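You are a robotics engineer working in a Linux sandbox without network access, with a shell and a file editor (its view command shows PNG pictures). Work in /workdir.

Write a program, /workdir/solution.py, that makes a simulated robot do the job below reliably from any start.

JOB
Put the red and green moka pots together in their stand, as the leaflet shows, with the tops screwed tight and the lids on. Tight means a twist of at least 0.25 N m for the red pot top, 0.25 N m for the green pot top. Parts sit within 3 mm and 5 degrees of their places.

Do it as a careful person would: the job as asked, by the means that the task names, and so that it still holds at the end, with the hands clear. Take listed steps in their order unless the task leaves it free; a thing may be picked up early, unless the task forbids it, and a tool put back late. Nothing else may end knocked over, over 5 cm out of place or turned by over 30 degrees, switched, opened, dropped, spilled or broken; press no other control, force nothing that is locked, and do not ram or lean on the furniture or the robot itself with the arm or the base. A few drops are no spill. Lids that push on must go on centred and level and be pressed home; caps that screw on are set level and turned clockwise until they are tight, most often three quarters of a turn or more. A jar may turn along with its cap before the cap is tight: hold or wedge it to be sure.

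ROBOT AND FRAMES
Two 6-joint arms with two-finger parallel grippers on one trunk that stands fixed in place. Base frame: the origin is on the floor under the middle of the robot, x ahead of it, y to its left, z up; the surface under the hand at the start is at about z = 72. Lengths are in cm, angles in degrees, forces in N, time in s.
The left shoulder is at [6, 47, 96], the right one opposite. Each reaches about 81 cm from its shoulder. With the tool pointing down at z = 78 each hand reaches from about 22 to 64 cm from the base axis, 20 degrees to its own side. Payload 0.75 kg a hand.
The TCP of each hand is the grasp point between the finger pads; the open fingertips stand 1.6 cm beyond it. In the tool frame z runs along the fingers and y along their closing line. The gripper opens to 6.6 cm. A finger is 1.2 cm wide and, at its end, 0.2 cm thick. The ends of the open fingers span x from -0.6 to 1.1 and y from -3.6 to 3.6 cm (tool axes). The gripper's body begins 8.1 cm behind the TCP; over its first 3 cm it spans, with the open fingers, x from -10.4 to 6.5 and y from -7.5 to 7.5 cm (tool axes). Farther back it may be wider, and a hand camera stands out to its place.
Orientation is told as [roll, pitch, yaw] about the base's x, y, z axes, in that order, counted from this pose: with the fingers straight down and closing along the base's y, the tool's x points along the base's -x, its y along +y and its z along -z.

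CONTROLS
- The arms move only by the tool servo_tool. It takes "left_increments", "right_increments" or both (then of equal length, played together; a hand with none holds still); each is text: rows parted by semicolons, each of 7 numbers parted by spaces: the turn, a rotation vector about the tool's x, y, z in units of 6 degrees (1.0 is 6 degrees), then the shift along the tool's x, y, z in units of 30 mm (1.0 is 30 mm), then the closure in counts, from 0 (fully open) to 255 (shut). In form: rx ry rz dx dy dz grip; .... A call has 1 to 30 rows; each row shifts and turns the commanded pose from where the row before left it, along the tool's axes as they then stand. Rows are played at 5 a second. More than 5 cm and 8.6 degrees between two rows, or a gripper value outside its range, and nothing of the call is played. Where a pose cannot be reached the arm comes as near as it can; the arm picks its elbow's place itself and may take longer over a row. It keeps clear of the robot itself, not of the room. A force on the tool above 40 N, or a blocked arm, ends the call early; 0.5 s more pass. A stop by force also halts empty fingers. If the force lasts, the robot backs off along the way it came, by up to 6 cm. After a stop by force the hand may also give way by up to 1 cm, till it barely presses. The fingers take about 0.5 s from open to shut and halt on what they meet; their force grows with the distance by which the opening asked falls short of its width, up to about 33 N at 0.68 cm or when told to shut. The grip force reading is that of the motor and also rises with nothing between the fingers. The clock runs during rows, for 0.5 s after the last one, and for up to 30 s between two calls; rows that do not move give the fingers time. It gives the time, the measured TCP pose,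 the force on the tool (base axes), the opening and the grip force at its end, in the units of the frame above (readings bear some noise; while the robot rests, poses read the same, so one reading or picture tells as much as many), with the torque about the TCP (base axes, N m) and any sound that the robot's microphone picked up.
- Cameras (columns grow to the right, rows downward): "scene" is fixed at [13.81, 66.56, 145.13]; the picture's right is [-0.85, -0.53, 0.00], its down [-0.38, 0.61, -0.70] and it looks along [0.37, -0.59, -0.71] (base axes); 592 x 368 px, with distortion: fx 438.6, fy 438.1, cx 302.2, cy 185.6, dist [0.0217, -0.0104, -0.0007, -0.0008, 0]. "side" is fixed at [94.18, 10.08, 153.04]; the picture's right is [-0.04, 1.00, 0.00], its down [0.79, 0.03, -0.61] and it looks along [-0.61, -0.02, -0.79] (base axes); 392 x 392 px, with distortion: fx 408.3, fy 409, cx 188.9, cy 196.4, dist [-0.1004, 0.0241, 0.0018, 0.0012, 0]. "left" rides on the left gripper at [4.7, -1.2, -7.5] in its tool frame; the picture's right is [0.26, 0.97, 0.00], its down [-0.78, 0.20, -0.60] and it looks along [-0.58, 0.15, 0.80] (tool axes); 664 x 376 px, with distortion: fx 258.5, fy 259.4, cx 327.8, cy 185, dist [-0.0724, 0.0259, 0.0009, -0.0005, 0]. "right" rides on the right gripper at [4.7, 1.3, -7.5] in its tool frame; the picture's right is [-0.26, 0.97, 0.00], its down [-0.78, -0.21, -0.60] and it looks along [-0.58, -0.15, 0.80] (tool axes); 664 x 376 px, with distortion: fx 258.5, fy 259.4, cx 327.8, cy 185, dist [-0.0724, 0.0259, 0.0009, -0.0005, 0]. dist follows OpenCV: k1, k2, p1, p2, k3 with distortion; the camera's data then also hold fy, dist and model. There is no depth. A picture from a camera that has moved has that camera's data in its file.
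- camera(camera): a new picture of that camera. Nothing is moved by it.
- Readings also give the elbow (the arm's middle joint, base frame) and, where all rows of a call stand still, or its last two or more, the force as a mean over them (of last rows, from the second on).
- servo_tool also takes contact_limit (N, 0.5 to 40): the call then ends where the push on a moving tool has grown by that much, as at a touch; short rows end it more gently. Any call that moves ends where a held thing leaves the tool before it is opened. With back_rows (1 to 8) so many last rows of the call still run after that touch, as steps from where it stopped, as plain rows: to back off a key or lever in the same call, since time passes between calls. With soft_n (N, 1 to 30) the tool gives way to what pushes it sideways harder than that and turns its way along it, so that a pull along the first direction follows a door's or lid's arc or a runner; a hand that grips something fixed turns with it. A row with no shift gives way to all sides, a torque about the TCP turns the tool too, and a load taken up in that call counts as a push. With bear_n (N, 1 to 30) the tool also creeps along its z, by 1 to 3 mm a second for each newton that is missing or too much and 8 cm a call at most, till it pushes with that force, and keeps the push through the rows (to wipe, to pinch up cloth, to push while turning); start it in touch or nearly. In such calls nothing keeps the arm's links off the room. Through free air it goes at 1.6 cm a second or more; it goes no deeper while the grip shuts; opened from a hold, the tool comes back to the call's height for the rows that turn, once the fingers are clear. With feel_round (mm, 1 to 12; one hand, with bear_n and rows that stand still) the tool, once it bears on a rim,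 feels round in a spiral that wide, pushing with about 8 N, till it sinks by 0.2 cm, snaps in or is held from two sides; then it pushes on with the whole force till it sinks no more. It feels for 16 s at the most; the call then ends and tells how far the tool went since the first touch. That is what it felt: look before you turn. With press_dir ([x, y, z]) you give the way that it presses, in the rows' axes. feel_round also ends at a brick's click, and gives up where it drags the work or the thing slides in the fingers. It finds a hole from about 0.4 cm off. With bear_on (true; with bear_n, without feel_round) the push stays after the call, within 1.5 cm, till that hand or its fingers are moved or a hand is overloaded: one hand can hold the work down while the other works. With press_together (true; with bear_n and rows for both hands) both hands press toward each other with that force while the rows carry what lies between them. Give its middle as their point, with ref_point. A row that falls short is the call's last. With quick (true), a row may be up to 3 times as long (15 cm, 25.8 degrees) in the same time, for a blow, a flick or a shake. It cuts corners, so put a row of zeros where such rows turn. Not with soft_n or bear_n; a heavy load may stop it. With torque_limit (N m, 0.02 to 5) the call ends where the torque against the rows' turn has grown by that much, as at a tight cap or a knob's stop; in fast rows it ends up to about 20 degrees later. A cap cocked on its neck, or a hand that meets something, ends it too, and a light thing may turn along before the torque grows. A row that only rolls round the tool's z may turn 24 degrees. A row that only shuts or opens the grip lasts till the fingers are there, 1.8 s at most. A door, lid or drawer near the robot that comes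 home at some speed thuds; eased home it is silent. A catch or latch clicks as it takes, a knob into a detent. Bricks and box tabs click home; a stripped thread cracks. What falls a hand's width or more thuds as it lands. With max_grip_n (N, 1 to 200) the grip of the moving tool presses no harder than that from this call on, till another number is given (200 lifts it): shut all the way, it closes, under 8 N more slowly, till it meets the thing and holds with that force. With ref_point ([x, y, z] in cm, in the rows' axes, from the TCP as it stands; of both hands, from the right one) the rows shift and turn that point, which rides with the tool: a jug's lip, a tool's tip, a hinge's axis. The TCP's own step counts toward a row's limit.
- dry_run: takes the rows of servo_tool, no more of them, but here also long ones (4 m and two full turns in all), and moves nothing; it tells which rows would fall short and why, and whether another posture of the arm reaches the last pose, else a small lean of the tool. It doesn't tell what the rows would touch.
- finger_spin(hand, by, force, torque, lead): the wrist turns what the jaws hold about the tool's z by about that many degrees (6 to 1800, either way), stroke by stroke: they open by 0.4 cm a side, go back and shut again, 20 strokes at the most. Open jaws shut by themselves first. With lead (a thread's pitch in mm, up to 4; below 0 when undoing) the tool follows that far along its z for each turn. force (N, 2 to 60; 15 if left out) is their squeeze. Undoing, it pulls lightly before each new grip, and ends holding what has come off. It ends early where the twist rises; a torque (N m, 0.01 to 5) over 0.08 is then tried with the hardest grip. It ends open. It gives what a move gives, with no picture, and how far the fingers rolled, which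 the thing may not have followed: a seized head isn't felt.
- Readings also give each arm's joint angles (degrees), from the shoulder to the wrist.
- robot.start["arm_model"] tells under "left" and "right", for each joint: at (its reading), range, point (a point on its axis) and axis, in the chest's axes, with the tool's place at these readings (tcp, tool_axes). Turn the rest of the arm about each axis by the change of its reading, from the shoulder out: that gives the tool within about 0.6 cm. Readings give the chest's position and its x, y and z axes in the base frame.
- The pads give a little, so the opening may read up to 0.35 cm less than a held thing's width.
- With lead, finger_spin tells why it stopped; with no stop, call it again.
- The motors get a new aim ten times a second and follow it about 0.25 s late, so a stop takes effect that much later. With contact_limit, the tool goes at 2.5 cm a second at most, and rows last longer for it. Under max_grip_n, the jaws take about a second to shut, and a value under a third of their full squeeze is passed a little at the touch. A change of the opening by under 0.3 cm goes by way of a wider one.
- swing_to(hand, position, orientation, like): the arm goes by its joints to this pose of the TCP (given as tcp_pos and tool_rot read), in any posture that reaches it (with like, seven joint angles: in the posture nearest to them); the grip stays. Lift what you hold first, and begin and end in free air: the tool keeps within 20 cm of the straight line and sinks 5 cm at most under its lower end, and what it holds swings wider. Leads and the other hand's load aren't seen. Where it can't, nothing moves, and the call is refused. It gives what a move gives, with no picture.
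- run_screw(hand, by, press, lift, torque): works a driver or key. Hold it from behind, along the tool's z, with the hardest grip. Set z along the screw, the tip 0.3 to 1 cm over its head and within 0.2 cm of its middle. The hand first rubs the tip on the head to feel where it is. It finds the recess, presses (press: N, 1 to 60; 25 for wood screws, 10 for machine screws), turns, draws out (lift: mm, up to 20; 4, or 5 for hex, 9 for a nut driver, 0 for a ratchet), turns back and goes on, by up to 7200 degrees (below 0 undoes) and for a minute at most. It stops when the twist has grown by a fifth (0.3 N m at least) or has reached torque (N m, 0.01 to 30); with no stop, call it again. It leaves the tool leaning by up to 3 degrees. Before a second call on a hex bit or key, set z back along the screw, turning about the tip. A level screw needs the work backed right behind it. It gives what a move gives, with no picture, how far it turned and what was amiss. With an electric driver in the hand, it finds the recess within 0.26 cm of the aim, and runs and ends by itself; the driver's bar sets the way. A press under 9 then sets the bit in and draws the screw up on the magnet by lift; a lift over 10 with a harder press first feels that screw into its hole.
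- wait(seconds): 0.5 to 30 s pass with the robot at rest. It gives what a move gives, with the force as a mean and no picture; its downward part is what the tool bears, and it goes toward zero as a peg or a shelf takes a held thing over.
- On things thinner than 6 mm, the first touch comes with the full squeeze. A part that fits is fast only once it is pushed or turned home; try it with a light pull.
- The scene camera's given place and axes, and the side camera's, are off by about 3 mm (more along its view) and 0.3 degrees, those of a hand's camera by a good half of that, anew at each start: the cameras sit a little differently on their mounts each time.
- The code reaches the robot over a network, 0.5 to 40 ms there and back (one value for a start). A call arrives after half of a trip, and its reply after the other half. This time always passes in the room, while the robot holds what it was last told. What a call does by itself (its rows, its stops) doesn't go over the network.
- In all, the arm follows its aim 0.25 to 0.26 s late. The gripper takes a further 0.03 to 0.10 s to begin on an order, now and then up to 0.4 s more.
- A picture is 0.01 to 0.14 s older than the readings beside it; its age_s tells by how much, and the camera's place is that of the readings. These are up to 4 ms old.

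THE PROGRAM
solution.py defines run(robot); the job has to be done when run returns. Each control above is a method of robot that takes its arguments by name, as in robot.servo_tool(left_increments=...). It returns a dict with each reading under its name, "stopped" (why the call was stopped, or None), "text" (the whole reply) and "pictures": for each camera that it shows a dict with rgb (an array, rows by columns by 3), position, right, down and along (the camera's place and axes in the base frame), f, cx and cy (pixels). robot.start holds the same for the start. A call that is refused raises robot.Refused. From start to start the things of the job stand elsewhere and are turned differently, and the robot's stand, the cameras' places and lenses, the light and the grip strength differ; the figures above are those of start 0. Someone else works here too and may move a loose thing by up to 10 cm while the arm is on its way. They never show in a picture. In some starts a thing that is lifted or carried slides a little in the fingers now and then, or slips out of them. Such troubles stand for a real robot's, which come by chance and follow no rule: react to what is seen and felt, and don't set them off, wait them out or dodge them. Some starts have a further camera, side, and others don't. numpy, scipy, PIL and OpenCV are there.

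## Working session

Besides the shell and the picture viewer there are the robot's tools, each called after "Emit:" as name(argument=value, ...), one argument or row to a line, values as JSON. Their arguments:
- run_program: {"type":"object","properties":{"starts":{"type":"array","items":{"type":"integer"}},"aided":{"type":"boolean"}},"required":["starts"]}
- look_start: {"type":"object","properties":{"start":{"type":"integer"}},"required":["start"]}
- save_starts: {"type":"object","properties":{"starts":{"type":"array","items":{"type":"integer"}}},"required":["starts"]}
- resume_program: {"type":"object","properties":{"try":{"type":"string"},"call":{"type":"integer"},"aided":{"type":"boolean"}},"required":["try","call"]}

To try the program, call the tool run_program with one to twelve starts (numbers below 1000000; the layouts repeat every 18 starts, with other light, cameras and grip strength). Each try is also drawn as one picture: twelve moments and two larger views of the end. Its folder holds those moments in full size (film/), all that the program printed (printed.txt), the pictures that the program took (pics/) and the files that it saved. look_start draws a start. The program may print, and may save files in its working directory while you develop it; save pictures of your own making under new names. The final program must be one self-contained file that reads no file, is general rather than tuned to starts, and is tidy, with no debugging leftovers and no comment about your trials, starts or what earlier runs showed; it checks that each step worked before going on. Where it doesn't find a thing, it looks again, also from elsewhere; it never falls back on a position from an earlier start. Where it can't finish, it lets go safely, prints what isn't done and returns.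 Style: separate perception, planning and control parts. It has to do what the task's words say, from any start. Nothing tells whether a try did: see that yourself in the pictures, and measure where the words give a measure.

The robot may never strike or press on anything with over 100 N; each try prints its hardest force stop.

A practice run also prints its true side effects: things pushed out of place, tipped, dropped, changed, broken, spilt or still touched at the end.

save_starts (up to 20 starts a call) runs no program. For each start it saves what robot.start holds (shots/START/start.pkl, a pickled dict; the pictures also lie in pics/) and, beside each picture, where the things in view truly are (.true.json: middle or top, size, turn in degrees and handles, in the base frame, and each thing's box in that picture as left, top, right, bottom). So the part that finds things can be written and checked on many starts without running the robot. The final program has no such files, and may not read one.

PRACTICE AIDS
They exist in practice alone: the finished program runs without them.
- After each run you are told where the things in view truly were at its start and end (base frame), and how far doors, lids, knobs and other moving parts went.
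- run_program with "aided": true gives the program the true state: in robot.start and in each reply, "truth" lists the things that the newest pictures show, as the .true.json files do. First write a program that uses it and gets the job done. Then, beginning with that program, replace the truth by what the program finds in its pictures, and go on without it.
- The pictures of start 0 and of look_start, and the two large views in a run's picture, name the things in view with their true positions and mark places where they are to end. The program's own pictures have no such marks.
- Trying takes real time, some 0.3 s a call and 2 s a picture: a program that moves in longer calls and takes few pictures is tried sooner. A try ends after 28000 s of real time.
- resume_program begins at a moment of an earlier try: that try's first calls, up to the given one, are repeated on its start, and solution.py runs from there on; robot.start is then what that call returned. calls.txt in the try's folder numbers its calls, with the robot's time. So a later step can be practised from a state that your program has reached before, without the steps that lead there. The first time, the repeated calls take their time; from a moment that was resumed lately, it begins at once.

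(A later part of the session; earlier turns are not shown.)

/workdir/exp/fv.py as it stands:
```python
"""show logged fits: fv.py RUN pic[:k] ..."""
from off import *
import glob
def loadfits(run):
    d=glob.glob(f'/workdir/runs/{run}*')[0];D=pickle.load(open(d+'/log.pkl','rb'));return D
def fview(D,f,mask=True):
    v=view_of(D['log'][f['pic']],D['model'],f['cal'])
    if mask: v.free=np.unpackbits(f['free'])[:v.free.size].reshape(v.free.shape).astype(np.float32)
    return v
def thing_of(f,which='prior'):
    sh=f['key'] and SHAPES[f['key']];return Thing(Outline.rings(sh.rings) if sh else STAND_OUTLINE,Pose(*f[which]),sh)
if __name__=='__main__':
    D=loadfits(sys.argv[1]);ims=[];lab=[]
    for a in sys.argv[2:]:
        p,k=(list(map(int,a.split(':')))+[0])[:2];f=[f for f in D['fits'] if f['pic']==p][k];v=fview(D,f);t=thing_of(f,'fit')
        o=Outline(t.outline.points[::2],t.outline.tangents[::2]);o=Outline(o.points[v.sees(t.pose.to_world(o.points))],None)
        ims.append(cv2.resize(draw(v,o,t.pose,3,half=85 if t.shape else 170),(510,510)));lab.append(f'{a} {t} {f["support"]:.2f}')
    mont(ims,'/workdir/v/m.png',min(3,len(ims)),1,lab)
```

```bash
cd /workdir && cat src/b_view.py src/d_detect.py
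```

```text
# ======================================================================================
# Perception: pictures and edges
# ======================================================================================

# Outline of the finger on the tool's +y side, with y counted from its pad.
FINGER_OUTLINE = np.array(
    [(x, y, 1.65) for x in (-0.6, 0.8) for y in (0.0, 0.3)]
    + [(x, y, -3.7) for x in (-2.9, 1.3) for y in (0.3, 2.2)]
    + [(1.9, 1.2, -3.7), (1.9, 2.6, -3.7)]
    + [(x, y, -6.0) for x in (-3.5, 1.6) for y in (0.3, 4.0)])


def sample(image, pixels):
    """Bilinear samples of an image at an array of (column, row) places."""
    flat = np.asarray(pixels, np.float32).reshape(-1, 2)
    padded = np.vstack([flat, np.zeros((-len(flat) % 512, 2), np.float32)]).reshape(-1, 512, 2)
    values = cv2.remap(image, padded, None, cv2.INTER_LINEAR, borderMode=cv2.BORDER_CONSTANT)
    values = values.reshape(-1, *image.shape[2:])[:len(flat)]
    return values.reshape(pixels.shape[:-1] + image.shape[2:])


class View:
    """A picture and the camera that took it."""

    def __init__(self, picture):
        self.rgb = np.ascontiguousarray(picture["rgb"])
        self.focal = np.array([picture["f"], picture.get("fy", picture["f"])], float)
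        self.middle = np.array([picture["cx"], picture["cy"]], float)
        self.distortion = np.array(picture.get("dist", np.zeros(5)), float)
        axes = nearest_rotation(np.array([picture[k] for k in ("right", "down", "along")]).T)
        self.camera = Pose(np.array(picture["position"], float), axes)
        self.tone = cv2.GaussianBlur(self.rgb.astype(np.float32) / 255, (0, 0), 0.6) ** 0.7
        self.free = np.zeros(self.rgb.shape[:2], np.float32)  # 1 where the picture shows the room
        self.free[4:-4, 4:-4] = 1

    def hide(self, points):
        """Leaves the convex thing with these corner points out of the picture's free part."""
        hull = cv2.convexHull(self.project(points).round().astype(np.int32))
        cv2.fillConvexPoly(self.free, hull, 0)
        cv2.polylines(self.free, [hull], True, 0, 6)

    def project(self, points):
        local = self.camera.to_local(points)
        depth = np.maximum(local[..., 2], 0.05)
        x, y = local[..., 0] / depth, local[..., 1] / depth
        r2 = np.minimum(x * x + y * y, 9.0)
        k1, k2, p1, p2, k3 = self.distortion
        gain = 1 + r2 * (k1 + r2 * (k2 + r2 * k3))
        bent = np.stack([x * gain + 2 * p1 * x * y + p2 * (r2 + 2 * x * x),
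                         y * gain + p1 * (r2 + 2 * y * y) + 2 * p2 * x * y], -1)
        return np.clip(bent * self.focal + self.middle, -4000, 4000)

    def undistort(self, pixels):
        matrix = np.diag(np.r_[self.focal, 1.0])
        matrix[:2, 2] = self.middle
        pixels = np.asarray(pixels, float).reshape(-1, 1, 2)
        flat = cv2.undistortPointsIter(pixels, matrix, self.distortion, None, None, (3, 30, 1e-8))
        return flat.reshape(-1, 2)

    def sees(self, points):
        return sample(self.free, self.project(points)) > 0.99

    def normals(self, points, tangents):
        """Pixels of points on a curve and the curve's normals in the picture."""
        pixels = self.project(points)
        along = self.project(points + 0.01 * tangents) - pixels
        along /= norm(along, axis=-1, keepdims=True) + 1e-12
        return pixels, np.stack([-along[..., 1], along[..., 0]], -1)

    def trace(self, points, tangents, reach):
        """Looks for the edge within `reach` pixels of each point on a curve."""
        pixels, normals = self.normals(points, tangents)
        steps = np.arange(-reach - 0.75, reach + 0.8, 0.25)
        profile = sample(self.tone, pixels[:, None] + steps[:, None] * normals[:, None])
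        change, steps = profile[:, 4:] - profile[:, :-4], steps[2:-2]
        strength = norm(change, axis=2)
        peak = np.zeros(strength.shape, bool)
        peak[:, 1:-1] = (strength[:, 1:-1] >= strength[:, :-2]) & (strength[:, 1:-1] > strength[:, 2:])
        merit = peak * np.sqrt(strength) * np.exp(-0.5 * (steps / reach) ** 2)
        rows, best = np.arange(len(points)), np.clip(merit.argmax(1), 1, len(steps) - 2)
        before, top, after = (strength[rows, best + k] for k in (-1, 0, 1))
        fine = np.clip(0.5 * (before - after) / (before - 2 * top + after - 1e-9), -1, 1)
        visible = sample(self.free, pixels) > 0.99
        found = visible & (merit.max(1) > 0)
        slope = np.stack([((self.project(points + 0.01 * axis) - pixels) * normals).sum(1) / 0.01
                          for axis in np.eye(3)], 1)
        return Trace(steps[best] + 0.25 * fine, slope, top * found, np.sign(change[rows, best].sum(1)), visible)


class HandView(View):
    """A hand camera's picture, with the arm's readings when it was taken."""

    def __init__(self, picture, side, joints, read_tool, opening):
        super().__init__(picture)
        self.side, self.joints, self.tool = side, joints, read_tool
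        self.mount = Pose(read_tool.to_local(self.camera.point), read_tool.axes.T @ self.camera.axes)
        for sign in (1, -1):
            self.hide(read_tool.to_world((FINGER_OUTLINE + [0, opening / 2, 0]) * [1, sign, 1]))


@dataclass
class Trace:
    offset: np.ndarray    # pixels from each point to its edge
    slope: np.ndarray     # pixels that the point moves that way for a cm along x, y and z
    strength: np.ndarray
    sign: np.ndarray      # 1 where the picture gets brighter that way
    visible: np.ndarray


def edge_weights(strength, miss, reach):
    return strength ** 2 / (strength ** 2 + 0.04 ** 2) / (1 + (miss / (0.4 * reach)) ** 2) ** 2


@dataclass
class Outline:
    """Edges of a thing as points with tangents, in the thing's own frame."""
    points: np.ndarray
    tangents: np.ndarray

    @staticmethod
    def rings(rings, spacing=0.2):
        points, tangents = [], []
        for radius, height in rings:
            count = max(16, int(2 * np.pi * radius / spacing))
            angle = np.arange(count) * 2 * np.pi / count
            cos, sin, one = np.cos(angle), np.sin(angle), np.ones(count)
            points.append(np.c_[radius * cos, radius * sin, height * one])
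            tangents.append(np.c_[-sin, cos, 0 * one])
        return Outline(np.vstack(points), np.vstack(tangents))

    @staticmethod
    def lines(lines, height, spacing=0.2):
        points, tangents = [], []
        for start, end in np.array(lines, float):
            count = max(1, int(norm(end - start) / spacing))
            share = (np.arange(count)[:, None] + 0.5) / count
            points.append(np.c_[start + share * (end - start), np.full(count, height)])
            tangents.append(np.tile(np.r_[(end - start) / norm(end - start), 0.0], (count, 1)))
        return Outline(np.vstack(points), np.vstack(tangents))

    @staticmethod
    def rectangle(length, width, height, spacing):
        corners = np.array([(1, 1), (-1, 1), (-1, -1), (1, -1)]) * [length / 2, width / 2]
        return Outline.lines(list(zip(corners, np.roll(corners, -1, 0))), height, spacing)

    def shifted(self, shift):
        return Outline(self.points + shift, self.tangents)

    def __add__(self, other):
        return Outline(np.vstack([self.points, other.points]), np.vstack([self.tangents, other.tangents]))


@dataclass
class Fit:
    pose: Pose
    support: float  # share of the visible outline that lies on an edge
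    seen: float     # share of the outline that is visible


def edge_scores(views, points, tangents):
    """How well each row of points, with their tangents, lies on edges in the views."""
    total, count = 0.0, 0.0
    for view in views:
        pixels, normals = view.normals(points, tangents)
        soft = cv2.GaussianBlur(view.tone, (0, 0), 1.0)
        slope_x, slope_y = (sample(cv2.Sobel(soft, -1, *order), pixels) for order in ((1, 0), (0, 1)))
        across = norm(slope_x * normals[..., :1] + slope_y * normals[..., 1:], axis=-1)
        along = norm(slope_x * normals[..., 1:] - slope_y * normals[..., :1], axis=-1)
        visible = sample(view.free, pixels) > 0.99
        total = total + (visible * (across - 2 * along).clip(0) / (across + 0.25)).sum(1)
        count = count + visible.sum(1)
    return total / (count + 0.25 * points.shape[1])


def search_outline(view, outline, pose, span, step=0.07):
    """The few level shifts of `pose`, within `span`, at which the outline lies best on edges."""
    ticks = np.arange(-span, span + 1e-6, step)
    shifts = np.stack(np.meshgrid(ticks, ticks, [0.0]), -1).reshape(-1, 1, 3)
    scores = edge_scores([view], pose.to_world(outline.points[::2]) + shifts, outline.tangents[::2] @ pose.axes.T)
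    peaks = scores * (scores == ndimage.maximum_filter(scores.reshape(len(ticks), -1), 3).ravel())
    return [pose.shifted(shift) for shift in shifts[np.argsort(-peaks)[:3], 0]]


def fit_outline(views, outline, pose, spread, reaches=(4, 3, 2, 1.5, 1.5)):
    """Refines `pose` so that the outline lies on the edges in the views.

    `spread` is how far the pose may be off: three shifts and three turns along its own axes.
    Bright things bleed into dark ones in a picture; that shift is fitted along with the pose.
    """
    start, bleed = pose, 0.1
    frame = np.kron(np.eye(2), start.axes)
    prior = np.zeros((7, 7))
    prior[:6, :6] = frame @ np.diag(1 / np.square(spread)) @ frame.T
    prior[6, 6] = 1 / 0.1 ** 2
    for reach in reaches:
        points, tangents = pose.to_world(outline.points), outline.tangents @ pose.axes.T
        traces = [view.trace(points, tangents, reach) for view in views]
        rows = np.vstack([np.c_[trace.slope, np.cross(points - pose.point, trace.slope), -trace.sign]
                          for trace in traces])
        offset = np.concatenate([trace.offset for trace in traces])
        strength = np.concatenate([trace.strength for trace in traces])
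        wanted = np.r_[pose.error_to(start), 0.1]
        step = np.r_[np.zeros(6), bleed]
        for _ in range(4):
            weighted = rows.T * edge_weights(strength, offset - rows @ step, reach)
            step = np.linalg.solve(weighted @ rows + prior, weighted @ offset + prior @ wanted)
        pose, bleed = Pose(pose.point + step[:3], turn(step[3:6]) @ pose.axes), step[6]
    visible = np.concatenate([trace.visible for trace in traces])
    hits = (np.abs(offset - rows @ step) < 0.6) & (strength > 0.025)
    return Fit(pose, hits.sum() / max(visible.sum(), 1), visible.mean())


# ======================================================================================
# Perception: finding the things
# ======================================================================================

BOARD_HEIGHT = 73.2  # about; it is measured
RESTING_HEIGHTS = (0.0, -1.2, POCKET_FLOOR, STAND_SIZE[2])  # over the board: it, the table, a pocket, the stand
LEAST_SUPPORT = 0.42  # share of an outline that must lie on edges
BOARD_OUTLINE = Outline.rectangle(*BOARD_SIZE, 0.0, 1.0)
STAND_OUTLINE = sum((Outline.rings([(radius, STAND_SIZE[2])]).shifted([along, 0, 0])
                     for along, radius in POCKETS.values()), Outline.rectangle(*STAND_SIZE, 0.3))

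# Blueness, greenness and lightness, counted from the board's.
BOARD_TINT, WOOD, COFFEE = (0.0, 0.0, 0.0), (-0.5, -0.02, -0.05), (-0.75, -0.03, -0.15)
WHITE, DARK_METAL = (-0.2, 0.0, 0.27), (-0.2, 0.01, -0.3)
PAINT = {"large": (-0.75, -0.21, -0.1), "small": (-0.09, 0.21, -0.1)}
SHADED_PAINT = {"large": (-0.47, -0.11, -0.6), "small": (-0.18, 0.09, -0.6)}


def patches(shape):
    """What a part looks like from above: inner radius, outer radius, height and tint of its patches."""
    return {"boiler": [(0.0, 1.3, shape.height, DARK_METAL)],
            "funnel": [(0.0, 1.3, shape.rings[0][1], COFFEE)],
            "gasket": [(shape.radius - 0.5, shape.radius - 0.2, 0.8, WHITE), (0.0, 0.9, 0.55, BOARD_TINT)],
            "plate": [(0.7, 1.3, 0.15, WHITE)],
            "top": [(0.8, 2.0, shape.height, SHADED_PAINT[shape.size])],
            "lid": [(1.2, 2.2, 0.8, PAINT[shape.size])]}[shape.kind]


@dataclass(eq=False)
class Thing:
    outline: Outline
    pose: Pose          # of its foot; a top's x axis points along its handle
    shape: Shape = None

    def __str__(self):
        return str(self.shape or "stand")

    @property
    def middle(self):
        """The middle of a part's upper rim."""
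        return self.pose.to_world([0.0, 0.0, self.shape.rings[0][1]])


def tints(tone):
    red, green, blue = np.moveaxis(np.log(tone + 0.05), -1, 0)
    return np.stack([blue - red, green - (red + blue) / 2, (red + green + blue) / 3], -1)


def likeness(tint, wanted):
    """From 1 for the wanted tint down to 0 for a very different one."""
    spread = np.array([0.07, 0.04, 0.35]) + [0.2, 0.25, 0.0] * np.abs(wanted)
    return 1 / (1 + (((tint - wanted) / spread) ** 2).sum(-1) / 4)


def balanced(views, board):
    """The views that show enough of the board, with their tints counted from the board's."""
    ticks = (np.arange(1 - size / 2, size / 2 - 0.9, 0.5) for size in BOARD_SIZE)
    points = board.to_world(np.stack(np.meshgrid(*ticks, [0.0]), -1).reshape(-1, 3))
    kept = []
    for view in views:
        tint = tints(view.tone)
        seen = sample(tint, view.project(points))[view.sees(points)]
        if len(seen) > 150:
            view.tint = np.float32(tint - np.median(seen[seen[:, 0] >= np.median(seen[:, 0])], axis=0))
            kept.append(view)
    return kept


class Chart:
    """Views redrawn from straight above, as they meet level planes."""

    def __init__(self, views, middle, half_size, cell):
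        self.views, self.cell, self.layers = views, cell, {}
        xs, ys = (centre + np.arange(-half, half + cell / 2, cell) for centre, half in zip(middle, half_size))
        self.grid = np.stack(np.meshgrid(xs, ys, [middle[2]], indexing="ij"), -1)[:, :, 0]

    def layer(self, height):
        """Sums over the views, at this height: their weights, tints and doubled edge directions."""
        height = round(height, 2)
        if height not in self.layers:
            coarse = cv2.resize(self.grid, None, fx=0.25, fy=0.25) + UP * height
            shares = [self.share(view, coarse) for view in self.views]
            self.layers[height] = np.dstack([sum(planes) for planes in zip(*shares)])
        return self.layers[height]

    def share(self, view, coarse):
        ray, size = view.camera.point - coarse, self.grid.shape[1::-1]
        sharpness = cv2.resize(np.float32(20 * ray[..., 2] / (ray ** 2).sum(2)).clip(0, 1), size)
        pixels = cv2.resize(np.float32(view.project(coarse)), size)
        tone, free, tint = (cv2.remap(image, pixels, None, cv2.INTER_LINEAR)
                            for image in (view.tone, view.free, view.tint))
        weight, soft = (free > 0.99) * sharpness ** 2, cv2.GaussianBlur(tone, (5, 5), 0.8)
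        by_x, by_y = (cv2.Sobel(soft, -1, *order, scale=1 / 8) for order in ((0, 1), (1, 0)))
        cos, sin = (cv2.transform(part, np.ones((1, 3))) for part in (by_x ** 2 - by_y ** 2, 2 * by_x * by_y))
        gain = weight / (cv2.magnitude(cos, sin) + 0.025 ** 2)
        return [weight, *(weight * plane for plane in cv2.split(tint)), gain * cos, gain * sin]

    def offsets(self, reach):
        ticks = np.arange(-math.ceil(reach / self.cell), math.ceil(reach / self.cell) + 1) * self.cell
        return np.meshgrid(ticks, ticks, indexing="ij")

    @staticmethod
    def gather(image, kernel):
        return cv2.filter2D(np.float32(image), -1, np.float32(kernel), borderType=cv2.BORDER_CONSTANT)

    def tint(self, height):
        sums = self.layer(height)
        return sums[..., 1:4] / (sums[..., :1] + 1e-4)

    def patch_tint(self, inner, outer, height):
        distance = np.hypot(*self.offsets(outer))
        kernel = (distance >= inner) & (distance <= outer)
        sums = self.gather(self.layer(height)[..., :4], kernel / kernel.sum())
        return sums[..., 1:] / (sums[..., :1] + 1e-3)

    def ring_score(self, radius, height):
        """For each place: how much of a ring around it lies on edges, from -1 to 1."""
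        x, y = self.offsets(radius + 3 * self.cell)
        kernel, angle = np.exp(-((np.hypot(x, y) - radius) / self.cell) ** 2), 2 * np.arctan2(y, x)
        kernel, sums = kernel / kernel.sum(), self.layer(height)
        edges = self.gather(sums[..., 4], kernel * np.cos(angle)) + self.gather(sums[..., 5], kernel * np.sin(angle))
        return edges / (self.gather(sums[..., 0], kernel) + 0.1)

    def part_score(self, shape, lift):
        """For each place: how much it looks as if this part stood there, `lift` over the board."""
        score = sum(radius * self.ring_score(radius, height + lift) for radius, height in shape.rings)
        score = score / sum(radius for radius, _ in shape.rings)
        if shape.kind == "plate":  # unlike a gasket, it has no hole
            score -= self.ring_score(shape.radius - 0.7, 0.15 + lift).clip(0)
        score = score.clip(0)
        for inner, outer, height, tint in patches(shape):
            score = score * likeness(self.patch_tint(inner, outer, height + lift), tint)
        return score

    def best_box(self, merit, size, yaws):
        """The box in which the merit stands out most from the merit just around it, and by how much."""
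        x, y = self.offsets(norm(size) / 2 + 3)
        scores = []
        for yaw in yaws:
            beyond = np.maximum(np.abs(x * math.cos(yaw) + y * math.sin(yaw)) - size[0] / 2,
                                np.abs(y * math.cos(yaw) - x * math.sin(yaw)) - size[1] / 2)
            inside, around = beyond < 0, (beyond > 0) & (beyond < 2)
            scores.append(self.gather(merit, inside / inside.sum() - around / around.sum()))
        which, row, column = np.unravel_index(np.argmax(scores), (len(yaws),) + merit.shape)
        return upright(self.grid[row, column], yaws[which]), np.max(scores)


def glimpse_board(views):
    """Where the blue board lies, roughly, or None. Its x axis points to the robot's left."""
    for view in views:
        view.tint = np.float32(tints(view.tone))
    chart = Chart(views, (45.0, 0.0, BOARD_HEIGHT), (35, 65), 0.5)
    blue, green, _ = cv2.split(chart.tint(0.0))
    pose, contrast = chart.best_box((blue - 2 * np.abs(green)).clip(0, 0.2), BOARD_SIZE, rad(np.arange(60, 121, 2)))
    return pose if contrast > 0.02 else None


def find_board(views):
    pose = glimpse_board(views)
    if pose is None:
        return None
    fit = fit_outline(views, BOARD_OUTLINE, pose, [1, 1, 0.3, 1e-4, 1e-4, 0.03], reaches=(10, 6, 4, 3, 2))
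    return Thing(BOARD_OUTLINE, fit.pose)


def find_stand(views, board):
    """The stand, with its x axis pointing from the large pocket to the small one, or None."""
    chart = Chart(balanced(views, board), board.point, (24, 34), 0.25)
    tint = chart.tint(STAND_SIZE[2])
    pose, _ = chart.best_box(likeness(tint, WOOD) * (1 - likeness(tint, BOARD_TINT)), STAND_SIZE[:2],
                             rad(np.arange(0, 180, 3)))
    fits = [fit_outline(chart.views, STAND_OUTLINE, pose.turned(UP * flip, pose.point),
                        [1, 1, 0.2, 1e-4, 1e-4, 0.05], reaches=(8, 5, 3, 2, 1.5)) for flip in (0, np.pi)]
    best = max(fits, key=lambda fit: fit.support)
    return Thing(STAND_OUTLINE, best.pose) if best.support > 0.4 else None


def handle_yaw(views, shape, foot):
    """The bearing of a top's handle, from the edges of its bar and of the spout opposite."""
    rim = shape.radius
    outline = Outline.lines([[(rim + 0.3, y), (rim + 2.0, y)] for y in (-0.38, 0.38)], shape.height - 1.0, 0.1)
    outline += Outline.lines([[(-rim - 0.5, 0), (-rim + 0.1, y)] for y in (-0.85, 0.85)], shape.height, 0.1)
    yaws = rad(np.arange(0, 360, 1.5))
    axes = np.array([turn(UP * yaw).T for yaw in yaws])
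    scores = edge_scores(views, foot + outline.points @ axes, outline.tangents @ axes)
    return yaws[ndimage.gaussian_filter1d(scores, 1.5, mode="wrap").argmax()]


def find_parts(views, board, shapes, taken=(), lifts=(0.0,), near=None):
    """Those of the parts that show in the views, away from the things that are `taken`."""
    area = (board.point, (22, 33)) if near is None else (at_height(near, board.point[2]), (17, 17))
    chart = Chart(balanced(views, board), *area, 0.125)
    to_holder = np.min([norm(chart.grid - board.to_world(place), axis=2) for place in HOLDERS], axis=0)
    candidates = []
    for i, shape in enumerate(shapes):
        for lift in {*lifts, RAIL_HEIGHT * (shape.kind == "plate")}:
            score = chart.part_score(shape, lift) * (shape.kind == "funnel" or to_holder > 2.0)
            peaks = (score == ndimage.maximum_filter(score, 15)) & (score > 0.2)
            candidates += [(value, i, foot + UP * lift) for value, foot in zip(score[peaks], chart.grid[peaks])
                           if all(norm((foot - other.pose.point)[:2]) > other.shape.radius for other in taken)]
    sites, feet, scores = [], {}, np.zeros((len(shapes), len(candidates)))
    for value, i, foot in sorted(candidates, key=lambda candidate: -candidate[0]):
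        site = next((j for j, other in enumerate(sites) if norm((foot - other)[:2]) < 3.3), len(sites))
        if site == len(sites):
            sites.append(foot)
        if value > scores[i, site]:
            scores[i, site], feet[i, site] = value, foot
    found = {}
    for i, site in zip(*linear_sum_assignment(scores, maximize=True)):
        if scores[i, site] > 0.25:
            shape, outline = shapes[i], Outline.rings(shapes[i].rings)
            fit = fit_outline(chart.views, outline, upright(feet[i, site]), [0.3, 0.3, 0.02, 1e-4, 1e-4, 1e-4],
                              reaches=(3, 2, 1.5))
            if fit.support > 0.32:
                yaw = handle_yaw(chart.views, shape, fit.pose.point) if shape.kind == "top" else 0.0
                found[shape] = Thing(outline, upright(fit.pose.point, yaw), shape)
    return found


def shows(views, board, part):
    """Whether the views show a part at its place, by its edges and its colour."""
    inner, outer, height, tint = patches(part.shape)[0]
    chart = Chart(balanced(views, board), part.pose.point, (4, 4), 0.125)
    fit = fit_outline(views, part.outline, part.pose, [0.2, 0.2, 0.1, 0.01, 0.01, 1e-3], (2, 1.5))
    return (fit.support > LEAST_SUPPORT and bool(chart.views)
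            and likeness(chart.patch_tint(inner, outer, height)[32, 32], tint) > 0.45)


def measure(view, thing, span=0.8, rise=0.1, tilt=0.005):
    """The pose of a thing that is about where it is thought to be, or None if it isn't there.

    It may be `span` to the side, `rise` higher or lower, and tilted by `tilt`.
    """
    spread = [1, 1, rise, tilt, tilt, 1e-3 if thing.shape else 0.03]
    fits = [fit_outline([view], thing.outline, pose, spread, reaches=(3, 2.5, 2, 1.5, 1.5))
            for pose in [thing.pose, *search_outline(view, thing.outline, thing.pose, span)]]
    fit = max(fits, key=lambda fit: fit.support - 0.1 * norm(fit.pose.point - thing.pose.point))
    return fit.pose if fit.seen > 0.1 and fit.support > LEAST_SUPPORT else None
```

```bash
cd /workdir && cat exp/j1.py | head -120; ls runs/024_start52 | head -30; grep -n -i "small top" runs/024_start52/log.txt | head -40
```

```text
# dev wrapper: records pictures, fits, truth and job states
import time,traceback,copy,os,sys
NAMES={('boiler','large'):'large boiler',('boiler','small'):'small boiler',('funnel','large'):'large filled funnel',('funnel','small'):'small filled funnel',('gasket','large'):'large gasket',('gasket','small'):'small gasket',('plate','large'):'large filter plate',('plate','small'):'small filter plate',('top','large'):'red pot top',('top','small'):'green pot top',('lid','large'):'red pot lid',('lid','small'):'green pot lid'}
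G={'fits':[]};LOG=open('log.txt','w')
def log(*a): print(*a,file=LOG,flush=True)
def tfoot(thing):
    T=G['R'].truth;n=NAMES[thing.shape.kind,thing.shape.size] if thing.shape else 'pot stand'
    if n not in T: return None,None
    t=T[n];c=at_height(t['centre'],t['foot_top_z'][0])
    return (c+1.6*level(rad(t['yaw'])) if thing.shape and thing.shape.kind=='top' else c),t
_fit=fit_outline
def fit_outline(*a,**k):
    G.setdefault('all',[]).append(_fit(*a,**k));return G['all'][-1]
_measure=measure
def measure(view,thing,*a,**k):
    prior=thing.pose;G['all']=[];r=_measure(view,thing,*a,**k);f=next((x for x in G['all'] if x.pose is r),None) or max(G['all'],key=lambda x:x.support);c,t=tfoot(thing);who=sys._getframe(1).f_code.co_name;who2=sys._getframe(2).f_code.co_name
    i=len(G['R'].log)-1
    G['fits'].append(dict(kw=k,pic=i,who=who,who2=who2,key=thing.shape and (thing.shape.kind,thing.shape.size),prior=(prior.point,prior.axes),fit=(f.pose.point,f.pose.axes),support=f.support,seen=f.seen,free=np.packbits(view.free>.5),cal=G['job'].arms[view.side].calibration.values.copy()))
    log('  [%d #%d] %s/%s %s'%(i,G['R'].n,who2,who,thing),f.pose.point,'d',f.pose.point-prior.point,'tilt',deg(f.pose.axes[:2,2]).round(1),'sup %.2f seen %.2f'%(f.support,f.seen),'' if r else 'NONE','' if c is None else '| true %s off %s t%s y%s'%(c.round(1),f.pose.point-c,t['tilt'],t['yaw']))
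    return r
def state(job):
    b=job.bench;P=lambda p:(p.point,p.axes);h=job.hold
    return dict(arms={s:(a.calibration.values,a.command,a.command_known,a.closure) for s,a in job.arms.items()},side=job.arm.side,board=P(b.board.pose),stand=P(b.stand.pose),parts={(s.kind,s.size):P(p.pose) for s,p in b.parts.items()},placed=[(s.kind,s.size) for s in b.placed],tight=[(s.kind,s.size) for s in job.tight],aimed=[(s.kind,s.size) for s in job.aimed],home=job.stand_home,drags=job.drags,hold=h and ((h.part.shape.kind,h.part.shape.size),dict(vars(h.move)),P(h.grasp)),model=job.readings['arm_model'])
def restore(job,S):
    for s,a in job.arms.items(): a.calibration.values,a.command,a.command_known,a.closure=S['arms'][s]
    job.arm=job.arms[S['side']]
    job.bench=b=Bench(Thing(BOARD_OUTLINE,Pose(*S['board'])),Thing(STAND_OUTLINE,Pose(*S['stand'])),{SHAPES[k]:Thing(Outline.rings(SHAPES[k].rings),Pose(*p),SHAPES[k]) for k,p in S['parts'].items()})
    b.placed={SHAPES[k] for k in S['placed']};job.tight={SHAPES[k] for k in S['tight']};job.aimed={SHAPES[k] for k in S.get('aimed',[])};job.stand_home=S['home'];job.drags=S['drags']
    job.planner=Planner({s:a.chain for s,a in job.arms.items()},b)
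    if S['hold']:
        k,m,g=S['hold'];job.hold=Hold(b.parts[SHAPES[k]],Move(**m),Pose(*g),job.arm.look());job.measure_hold(job.hold.view)
def wrapm(cls,name,before=None,after=None):
    f=getattr(cls,name)
    def g(s,*a,**k):
        n=G['R'].n
        if before: before(s,*a,**k)
        r=f(s,*a,**k)
        if after: after(s,n,r,*a,**k)
        return r
    g.__code__=g.__code__.replace(co_name=name);setattr(cls,name,g)
def brief(A):
    L=A.readings;d=A.side;P=A.pose
    return 'p %s F %s M %s w %s %s'%(P.point,L[d+'_contact_force'],L[d+'_moment'],L[d+'_grip_width'],L[d+'_finger_force'])
def b_step(job):
    n=G['R'].n+G['n0'];G['states'][n]=copy.deepcopy(state(job));log('== step at call',n,'t %.0f real %.0f'%(job.readings['time_s'],time.time()-G['t0']))
    if G.get('stop') and G['stop'](job): raise Impasse('dev stop')
wrapm(Job,'step',b_step)
wrapm(Job,'recover',lambda j,s,c:log('!! SETBACK',c,s,'| lost',s.lost))
wrapm(Planner,'move',after=lambda p,n,m,part:log('pick',part,m and '%s lean %.0f yaw %.0f->%.0f cost %.1f spot %s'%(m.side,deg(m.lean),deg(m.pick_yaw),deg(m.place_yaw),m.cost,m.spot)))
wrapm(Job,'drag_stand',lambda j,s:log('drag',s))
wrapm(Arm,'settle',after=lambda A,n,r,goal,tip=(0,0,0),**k:log('  settle',r,G['R'].n-n,A.error(goal,tip)[:3],deg(A.error(goal,tip)[3:])))
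wrapm(Arm,'sink',after=lambda A,n,r,goal,tip=(0,0,0),**k:log('  sink left %.2f'%r,G['R'].n-n,A.error(goal,tip)[:2],brief(A)))
def b_rise(A,*a,**k): G['p']=A.pose.point
wrapm(Arm,'rise',b_rise,lambda A,n,r,*a,**k:log('  rise',G['R'].n-n,A.pose.point-G['p'],r or ''))
wrapm(Arm,'set_opening',after=lambda A,n,r,*a,**k:log('  grip',a,brief(A),r or ''))
def b_roll(A,*a,**k): G['room']=A.roll_room
wrapm(Arm,'roll',b_roll,lambda A,n,r,ang,*a,**k:log('  roll %.0f did %.0f'%(deg(ang),deg(G['room']-A.roll_room)),k,'#',G['R'].n,brief(A),'tilt %.1f'%deg(A.pose.tilt),(r or '')[:90]))
wrapm(Arm,'press',after=lambda A,n,r,f:log('  press',f,G['R'].n-n,brief(A),'tilt %.1f'%deg(A.pose.tilt)))
wrapm(Job,'measure_hold',after=lambda j,n,r,v:log('    grasp',j.hold.grasp.point,deg(j.hold.grasp.axes[:2,2]).round(1)))
_run=run
def dev_run(robot,resume=None,stop=None):
    R=G['R']=Rec(robot);G.update(states={},t0=time.time(),n0=0,stop=stop)
    init=Job.__init__
    if resume:
        S=pickle.load(open('/workdir/runs/%s/states.pkl'%resume[0],'rb'))[resume[1]];G['n0']=resume[1];R.start=dict(R.start,arm_model=S['model'])
        Job.first_survey=lambda job:restore(job,S)
    def init2(job,r): init(job,r);G['job']=job
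    Job.__init__=init2
    try: _run(R)
    except Exception: traceback.print_exc(file=sys.stdout)
    finally:
        print('calls',R.n,'pics',len(R.log),'t',R.last['time_s'],'real %.0f'%(time.time()-G['t0']))
        pickle.dump(G['states'],open('states.pkl','wb'));R.save(fits=G['fits'])
calls.txt
film
film.png
log.pkl
log.txt
pics
printed.txt
solution.py
states.pkl
trace.txt
196:pick small top left lean 0 yaw -68->-41 cost 0.1 spot None
197:  [64 #654] step/pick small top [42.1   6.67 73.38] d [ 0.13 -0.14  0.12] tilt [-0.1  0.4] sup 0.80 seen 1.00  | true [42.3  6.7 73.2] off [-0.15 -0.07  0.18] t0 y106.0
201:  [65 #670] measure_hold/measure_hold small top [42.13  6.68 73.38] d [ 0.02  0.01 -0.01] tilt [0.1 0.6] sup 0.56 seen 0.70  | true [42.3  6.7 73.2] off [-0.13 -0.06  0.18] t0 y106.0
205:  [66 #678] measure_hold/measure_hold small top [44.79 19.61 83.31] d [ 0.04 -0.07 -0.02] tilt [ 0.2 -0.3] sup 0.70 seen 0.71  | true [45.  19.6 83.1] off [-0.24  0.02  0.21] t1 y132.0
212:  [67 #716] put_in_place/let_go small top [39.95 17.23 79.39] d [-0.14  0.2  -0.  ] tilt [-0. -0.] sup 0.85 seen 1.00  | true [40.2 17.2 79.2] off [-0.2   0.02  0.19] t0 y131.0
214:  [68 #718] screw/look_at_top small top [39.93 17.23 79.38] d [-0.01 -0.01  0.05] tilt [ 0.  -0.2] sup 0.85 seen 1.00  | true [40.2 17.2 79.2] off [-0.22  0.02  0.18] t0 y131.0
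222:  [69 #756] screw/look_at_top small top [39.89 17.25 79.11] d [-0.05  0.04 -0.27] tilt [-0.   0.1] sup 0.85 seen 1.00  | true [40.1 17.2 79. ] off [-0.18  0.08  0.11] t0 y163.0
230:  [70 #797] screw/look_at_top small top [39.77 17.25 78.97] d [-0.12 -0.01 -0.14] tilt [ 0.  -0.1] sup 0.88 seen 1.00  | true [40.1 17.2 78.8] off [-0.29  0.03  0.17] t0 y-53.0
246:  [71 #847] screw/look_at_top small top [39.57 17.3  78.89] d [-0.2   0.06 -0.08] tilt [-0.1  0. ] sup 0.83 seen 1.00  | true [39.9 17.3 78.8] off [-0.28 -0.02  0.09] t0 y-14.0
253:  [72 #886] screw/look_at_top small top [39.53 17.35 78.92] d [-0.02  0.06  0.02] tilt [0.2 0. ] sup 0.87 seen 1.00  | true [39.8 17.3 78.8] off [-0.28  0.05  0.12] t0 y-86.0
285:  [79 #952] line_up/measure_base small top [39.54 17.4  78.93] d [-0.01  0.04  0.01] tilt [0. 0.] sup 0.83 seen 1.00  | true [39.8 17.3 78.8] off [-0.27  0.09  0.13] t0 y-86.0
```

```bash
cd /workdir && sed -n 150,254p runs/024_start52/log.txt | cut -c1-230; cat exp/pv.py
```

```text
  settle True 4 [ 0.02 -0.04 -3.09] [-0.14  0.14  0.41]
  sink left 0.01 9 [ 0.04 -0.03] p [40.24 46.82 79.94] F [2.5, -0.7, 5.0] M [0.0, 0.25, 0.05] w 6.59 0.0
  grip (0.0, 30) p [40.21 46.82 79.9 ] F [1.3, -1.4, 8.5] M [-0.06, 0.21, 0.05] w 6.05 33.5 
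  [57 #486] measure_hold/measure_hold large top [40.38 46.84 73.31] d [ 0.12  0.04 -0.02] tilt [-0.5 -0. ] sup 0.68 seen 0.72  | true [40.6 46.8 73.2] off [-0.2   0.03  0.11] t0 y125.0
    grasp [-0.09  0.15  6.59] [ 0.2 -0.4]
  rise 4 [-0.33  0.02  0.83] 
== step at call 490 t 480 real 553
  [58 #492] measure_hold/measure_hold large top [42.94 35.56 84.36] d [-0.09  0.01  0.05] tilt [ 2.6 -1.6] sup 0.74 seen 0.69  | true [43.4 35.4 83.8] off [-0.49  0.2   0.56] t3 y143.0
    grasp [-0.    0.12  6.54] [-2.1 -0.4]
  [58 #492] line_up/measure_base large plate [39.88 29.05 81.28] d [-0.09 -0.09 -0.01] tilt [ 0. -0.] sup 0.76 seen 0.94  | true [40.2 29.1 81.2] off [-0.32 -0.05  0.08] t0 y-104.0
  settle True 3 [ 0.06 -0.   -2.47] [ 0.02 -0.29 -0.06]
  sink left 0.65 14 [-0.05 -0.04] p [39.68 29.1  86.72] F [3.6, -1.2, 11.2] M [0.21, 0.13, 0.06] w 5.98 30.7
  grip (6.6,) p [39.82 29.41 86.7 ] F [-0.7, -1.4, 1.1] M [-0.09, -0.01, 0.04] w 6.62 0.0 
  rise 8 [ 0.08 -0.03  2.97] 
  [59 #522] put_in_place/let_go large top [39.81 29.11 80.17] d [-0.12  0.02 -0.01] tilt [0.1 0.4] sup 0.81 seen 1.00  | true [40.1 29.1 80. ] off [-0.33  0.02  0.17] t0 y142.0
== step at call 522 t 507 real 595
  [60 #524] screw/look_at_top large top [39.82 29.14 80.15] d [ 0.   -0.02  0.01] tilt [ 0.1 -0.3] sup 0.77 seen 1.00  | true [40.1 29.1 80. ] off [-0.32  0.05  0.15] t0 y142.0
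  settle True 1 [-0.07 -0.09 -6.02] [ 0.04 -0.15 -0.47]
  sink left 0.01 17 [0.02 0.05] p [39.82 29.05 84.01] F [0.5, -1.7, 4.8] M [0.13, 0.19, -0.01] w 6.62 0.0
  grip (0.0, 200) p [39.85 29.04 83.97] F [-3.2, 1.6, 7.3] M [-0.1, -0.19, -0.03] w 5.81 32.9 
  press 11.0 1 p [39.85 29.05 83.96] F [1.5, -1.7, 16.5] M [-0.1, 0.12, 0.03] w 5.81 33.5 tilt 0.2
  roll 331 did 330 {'torque_limit': 0.12} # 547 p [39.78 29.1  83.66] F [0.0, 0.0, 12.0] M [-0.19, -0.07, 0.16] w 5.79 32.6 tilt 0.1 
  grip (6.6,) p [39.93 29.35 83.7 ] F [-2.7, -0.4, 0.5] M [-0.09, -0.09, 0.01] w 6.61 0.0 
  rise 13 [ 0.03 -0.03  5.45] 
  [61 #565] screw/look_at_top large top [39.75 29.14 79.91] d [-0.08  0.04 -0.24] tilt [0.2 0.2] sup 0.81 seen 1.00  | true [40.1 29.2 79.8] off [-0.36 -0.06  0.11] t0 y173.0
  settle True 1 [-0.03 -0.02 -5.86] [-0.4  -0.02 -0.13]
  sink left -0.03 16 [ 0.14 -0.11] p [39.64 29.28 83.73] F [-0.4, 0.8, 2.8] M [0.01, 0.16, 0.02] w 6.61 0.2
  grip (0.0, 200) p [39.66 29.21 83.75] F [0.7, -1.2, 8.8] M [0.36, 0.25, 0.02] w 5.76 32.9 
  press 11.0 2 p [39.67 29.2  83.7 ] F [-1.7, 0.0, 17.7] M [0.12, 0.18, 0.05] w 5.75 32.7 tilt 0.2
  roll 217 did 217 {'torque_limit': 0.12} # 587 p [39.75 29.19 83.49] F [-3.1, -0.1, 13.0] M [-0.14, -0.48, 0.21] w 5.75 32.8 tilt 0.3 
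  grip (6.6,) p [39.85 29.49 83.52] F [-4.1, 1.6, -0.3] M [-0.17, -0.2, 0.02] w 6.62 0.0 
  rise 13 [ 0.06 -0.06  5.43] 
  [62 #605] screw/look_at_top large top [39.76 29.23 79.71] d [-0.01  0.06 -0.2 ] tilt [-0.1  0. ] sup 0.78 seen 1.00  | true [40.1 29.2 79.6] off [-0.29  0.04  0.11] t0 y-44.0
  settle True 2 [-0.01  0.07 -6.  ] [-0.05  0.06 -0.02]
  sink left 0.06 16 [0.01 0.02] p [39.74 29.21 83.62] F [2.1, -1.2, 4.5] M [0.16, 0.2, 0.0] w 6.62 0.0
  grip (0.0, 200) p [39.71 29.22 83.59] F [-0.3, -0.9, 6.2] M [0.03, 0.02, 0.05] w 5.87 32.6 
  press 11.0 1 p [39.71 29.2  83.57] F [3.6, -1.8, 17.3] M [-0.1, 0.18, 0.06] w 5.87 32.8 tilt 0.1
  roll 329 did 10 {'torque_limit': 0.12} # 627 p [39.74 29.21 83.57] F [2.7, -2.2, 1.1] M [0.04, 0.18, -0.18] w 5.87 33.3 tilt 0.2 stopped in row 3 (left hand): the torque grew by the amount asked; the commanded pose is n
  press 21.0 3 p [39.74 29.22 83.46] F [4.3, -2.5, 25.4] M [0.13, 0.21, -0.02] w 5.86 32.6 tilt 0.1
  roll 7 did 6 {'rest': 2} # 631 p [39.73 29.24 83.45] F [-1.5, 1.4, 28.4] M [0.17, -0.36, 0.32] w 5.86 32.4 tilt 0.2 
  roll 7 did 6 {'rest': 2} # 632 p [39.73 29.24 83.44] F [-0.5, 0.2, 28.8] M [0.06, -0.3, 0.46] w 5.86 32.8 tilt 0.2 
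  roll 23 did 21 {} # 634 p [39.72 29.17 83.5 ] F [-1.4, 0.0, 0.4] M [-0.09, -0.07, 0.11] w 5.86 32.4 tilt 0.3 
  grip (6.6,) p [39.71 29.17 83.5 ] F [2.2, -0.9, 0.9] M [0.07, 0.01, 0.02] w 6.61 0.1 
  rise 13 [ 0.02 -0.    5.87] 
  [63 #651] screw/look_at_top large top [39.74 29.26 79.69] d [-0.    0.03 -0.02] tilt [-0.2 -0.4] sup 0.77 seen 1.00  | true [40.  29.2 79.6] off [-0.27  0.05  0.09] t0 y-86.0
== step at call 651 t 650 real 813
pick small top left lean 0 yaw -68->-41 cost 0.1 spot None
  [64 #654] step/pick small top [42.1   6.67 73.38] d [ 0.13 -0.14  0.12] tilt [-0.1  0.4] sup 0.80 seen 1.00  | true [42.3  6.7 73.2] off [-0.15 -0.07  0.18] t0 y106.0
  settle True 5 [-0.01  0.04 -2.34] [-0.13  0.06  0.29]
  sink left 0.05 8 [0.02 0.06] p [42.1   6.61 79.04] F [-0.2, -0.5, 3.6] M [0.25, 0.14, 0.03] w 6.61 0.1
  grip (0.0, 30) p [42.09  6.59 79.03] F [-2.6, 3.2, 6.4] M [-0.04, 0.12, -0.01] w 5.26 33.0 
  [65 #670] measure_hold/measure_hold small top [42.13  6.68 73.38] d [ 0.02  0.01 -0.01] tilt [0.1 0.6] sup 0.56 seen 0.70  | true [42.3  6.7 73.2] off [-0.13 -0.06  0.18] t0 y106.0
    grasp [0.06 0.09 5.65] [0.5 0. ]
  rise 6 [-0.17  0.11  0.71] 
== step at call 676 t 675 real 838
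  [66 #678] measure_hold/measure_hold small top [44.79 19.61 83.31] d [ 0.04 -0.07 -0.02] tilt [ 0.2 -0.3] sup 0.70 seen 0.71  | true [45.  19.6 83.1] off [-0.24  0.02  0.21] t1 y132.0
    grasp [-0.02  0.06  5.67] [0.8 0.1]
  [66 #678] line_up/measure_base small plate [40.07 17.07 80.52] d [-0.23  0.1   0.04] tilt [0. 0.] sup 0.69 seen 0.90  | true [40.3 17.1 80.4] off [-0.23 -0.03  0.12] t0 y-91.0
  settle False 10 [-0.19  0.18 -1.95] [0.25 0.04 0.16]
  sink left 0.65 14 [-0.02  0.04] p [40.09 16.94 85.06] F [-0.9, 1.7, 9.9] M [0.26, 0.24, 0.03] w 5.23 32.5
  grip (6.6,) p [40.16 16.93 85.07] F [-2.6, 2.7, 2.6] M [0.07, 0.19, 0.03] w 6.62 0.1 
  rise 9 [-0.01 -0.01  2.93] 
  [67 #716] put_in_place/let_go small top [39.95 17.23 79.39] d [-0.14  0.2  -0.  ] tilt [-0. -0.] sup 0.85 seen 1.00  | true [40.2 17.2 79.2] off [-0.2   0.02  0.19] t0 y131.0
== step at call 716 t 709 real 875
  [68 #718] screw/look_at_top small top [39.93 17.23 79.38] d [-0.01 -0.01  0.05] tilt [ 0.  -0.2] sup 0.85 seen 1.00  | true [40.2 17.2 79.2] off [-0.22  0.02  0.18] t0 y131.0
  settle True 0 [-0.05 -0.12 -5.77] [-0.39 -0.22 -0.52]
  sink left 0.07 14 [ 0.04 -0.1 ] p [39.91 17.3  82.31] F [-0.4, 0.9, 3.7] M [0.18, 0.22, 0.06] w 6.62 0.1
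  grip (0.0, 200) p [39.9  17.28 82.29] F [-1.0, 0.0, 5.8] M [0.2, 0.04, 0.0] w 5.14 33.5 
  press 11.0 1 p [39.88 17.27 82.26] F [-2.2, 2.1, 18.2] M [0.27, 0.01, 0.01] w 5.14 33.1 tilt 0.4
  roll 330 did 329 {'torque_limit': 0.12} # 737 p [39.79 17.25 81.96] F [-3.4, 1.6, 14.5] M [-0.25, -0.3, 0.1] w 5.14 33.2 tilt 0.4 
  grip (6.5,) p [39.85 17.27 81.99] F [-3.2, 0.7, 2.4] M [0.15, 0.25, 0.05] w 6.55 0.0 
  rise 14 [-0.04  0.07  5.55] 
  [69 #756] screw/look_at_top small top [39.89 17.25 79.11] d [-0.05  0.04 -0.27] tilt [-0.   0.1] sup 0.85 seen 1.00  | true [40.1 17.2 79. ] off [-0.18  0.08  0.11] t0 y163.0
  settle True 2 [-0.09  0.03 -5.91] [-0.23 -0.02 -0.25]
  sink left -0.07 15 [ 0.13 -0.05] p [39.76 17.3  81.89] F [-0.5, 0.6, 2.8] M [0.2, 0.19, -0.05] w 6.55 0.0
  grip (0.0, 200) p [39.77 17.19 81.81] F [3.9, -2.9, 8.4] M [0.37, 0.16, 0.01] w 5.17 32.8 
  press 11.0 2 p [39.75 17.18 81.78] F [0.6, -1.2, 16.6] M [0.13, 0.07, 0.02] w 5.17 33.1 tilt 0.1
  roll 216 did 215 {'torque_limit': 0.12} # 778 p [39.82 17.16 81.59] F [0.7, 0.8, 12.8] M [-0.12, 0.01, 0.17] w 5.16 32.6 tilt 0.1 
  grip (6.5,) p [39.91 17.19 81.64] F [-3.6, 4.4, 2.2] M [0.02, 0.1, 0.01] w 6.45 0.1 
  rise 14 [0.01 0.04 5.43] 
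  [70 #797] screw/look_at_top small top [39.77 17.25 78.97] d [-0.12 -0.01 -0.14] tilt [ 0.  -0.1] sup 0.88 seen 1.00  | true [40.1 17.2 78.8] off [-0.29  0.03  0.17] t0 y-53.0
  settle True 0 [-0.1   0.01 -5.75] [-0.34 -0.16 -0.09]
  sink left -0.06 15 [0.09 0.08] p [39.69 17.17 81.77] F [0.3, 1.1, 2.8] M [-0.03, -0.1, -0.05] w 6.45 0.0
  grip (0.0, 200) p [39.7  17.17 81.75] F [0.0, 1.0, 5.9] M [-0.26, -0.07, -0.03] w 5.19 33.6 
  press 11.0 1 p [39.72 17.18 81.72] F [3.3, -1.7, 17.5] M [-0.11, 0.08, 0.07] w 5.19 33.0 tilt 0.2
  roll 331 did 8 {'torque_limit': 0.12} # 816 p [39.72 17.2  81.68] F [-2.1, 2.5, 2.6] M [-0.27, -0.03, -0.17] w 5.21 32.8 tilt 0.1 stopped in row 3 (left hand): the torque grew by the amount asked; the commanded pose is n
  press 21.0 4 p [39.67 17.26 81.24] F [2.6, -1.9, 25.3] M [0.16, 0.16, -0.04] w 5.19 33.1 tilt 0.3
  roll 7 did 6 {'rest': 2} # 821 p [39.61 17.42 80.81] F [2.2, -0.8, 20.3] M [-0.08, -0.23, 0.08] w 5.08 30.2 tilt 0.8 
  roll 7 did 7 {'rest': 2} # 822 p [39.63 17.41 80.8 ] F [3.5, -2.2, 23.0] M [0.17, -0.09, 0.16] w 5.08 30.1 tilt 0.8 
  roll 7 did 7 {'rest': 2} # 823 p [39.64 17.42 80.78] F [4.7, -4.8, 23.4] M [0.15, -0.04, 0.23] w 5.08 30.0 tilt 0.7 
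  roll 7 did 7 {'rest': 2} # 824 p [39.64 17.42 80.76] F [8.2, -6.2, 22.3] M [0.13, -0.02, 0.32] w 5.08 30.7 tilt 0.7 
  roll 7 did 7 {'rest': 2} # 825 p [39.63 17.43 80.76] F [2.0, -0.5, 20.5] M [-0.29, -0.42, 0.36] w 5.08 30.0 tilt 0.7 
  roll 7 did 6 {'rest': 2} # 826 p [39.64 17.44 80.75] F [-0.8, 2.5, 18.1] M [-0.34, -0.45, 0.43] w 5.08 30.2 tilt 0.7 
  roll 284 did 282 {} # 829 p [39.48 17.29 80.82] F [-0.6, -0.4, 0.9] M [-0.1, -0.07, 0.14] w 5.08 29.8 tilt 1.1 
  grip (6.5,) p [39.52 17.32 80.84] F [-1.6, 1.4, 0.0] M [-0.21, -0.13, 0.0] w 6.51 0.1 
  rise 13 [-0.06  0.06  5.71] 
  [71 #847] screw/look_at_top small top [39.57 17.3  78.89] d [-0.2   0.06 -0.08] tilt [-0.1  0. ] sup 0.83 seen 1.00  | true [39.9 17.3 78.8] off [-0.28 -0.02  0.09] t0 y-14.0
  settle True 1 [-0.13  0.05 -5.84] [-0.07 -0.12 -0.08]
  sink left -0.06 15 [-0.01 -0.1 ] p [39.57 17.4  81.68] F [-0.4, 0.5, 2.8] M [0.23, 0.24, -0.03] w 6.51 0.0
  grip (0.0, 200) p [39.57 17.38 81.65] F [-4.6, 3.2, 3.4] M [-0.18, -0.22, -0.01] w 5.19 32.3 
  roll 73 did 72 {} # 867 p [39.59 17.29 81.66] F [-4.6, 2.8, 5.3] M [0.15, 0.13, 0.17] w 5.19 33.0 tilt 0.1 
  grip (6.5,) p [39.62 17.26 81.49] F [-8.3, 8.7, 0.8] M [-0.15, -0.24, -0.08] w 6.48 0.1 
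  rise 14 [-0.04 -0.01  5.42] 
  [72 #886] screw/look_at_top small top [39.53 17.35 78.92] d [-0.02  0.06  0.02] tilt [0.2 0. ] sup 0.87 seen 1.00  | true [39.8 17.3 78.8] off [-0.28  0.05  0.12] t0 y-86.0
== step at call 886 t 903 real 1146
"""show logged pictures: pv.py RUN ids"""
from fv import *
D=loadfits(sys.argv[1]);ids=list(map(int,sys.argv[2:]))
mont([D['log'][i]['pic']['rgb'][:,:,::-1].copy() for i in ids],'/workdir/v/m.png',2,1,ids)
```

```bash
cd /workdir && ls runs/024_start52/film runs/024_start52/pics | head -40; ls v | head -80; python3 - <<'E'
import cv2,glob
for f in sorted(glob.glob('runs/024_start52/film/*')): print(f,cv2.imread(f).shape)
E
```

```text
runs/024_start52/film:
00_0s.png
01_36s.png
02_100s.png
03_128s.png
04_175s.png
05_240s.png
06_334s.png
07_456s.png
08_639s.png
09_746s.png
10_875s.png
11_999s.png

runs/024_start52/pics:
000_left.json
000_left.png
000_right.json
000_right.png
000_scene.json
000_scene.png
000_side.json
000_side.png
004_left.json
004_left.png
006_left.json
006_left.png
009_left.json
009_left.png
011_left.json
011_left.png
014_left.json
014_left.png
016_left.json
016_left.png
018_left.json
018_left.png
021_left.json
021_left.png
023_left.json
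a.png
b.png
c.png
m.png
o1.txt
o2.txt
runs/024_start52/film/00_0s.png (400, 640, 3)
runs/024_start52/film/01_36s.png (400, 640, 3)
runs/024_start52/film/02_100s.png (400, 640, 3)
runs/024_start52/film/03_128s.png (400, 640, 3)
runs/024_start52/film/04_175s.png (400, 640, 3)
runs/024_start52/film/05_240s.png (400, 640, 3)
runs/024_start52/film/06_334s.png (400, 640, 3)
runs/024_start52/film/07_456s.png (400, 640, 3)
runs/024_start52/film/08_639s.png (400, 640, 3)
runs/024_start52/film/09_746s.png (400, 640, 3)
runs/024_start52/film/10_875s.png (400, 640, 3)
runs/024_start52/film/11_999s.png (400, 640, 3)
```

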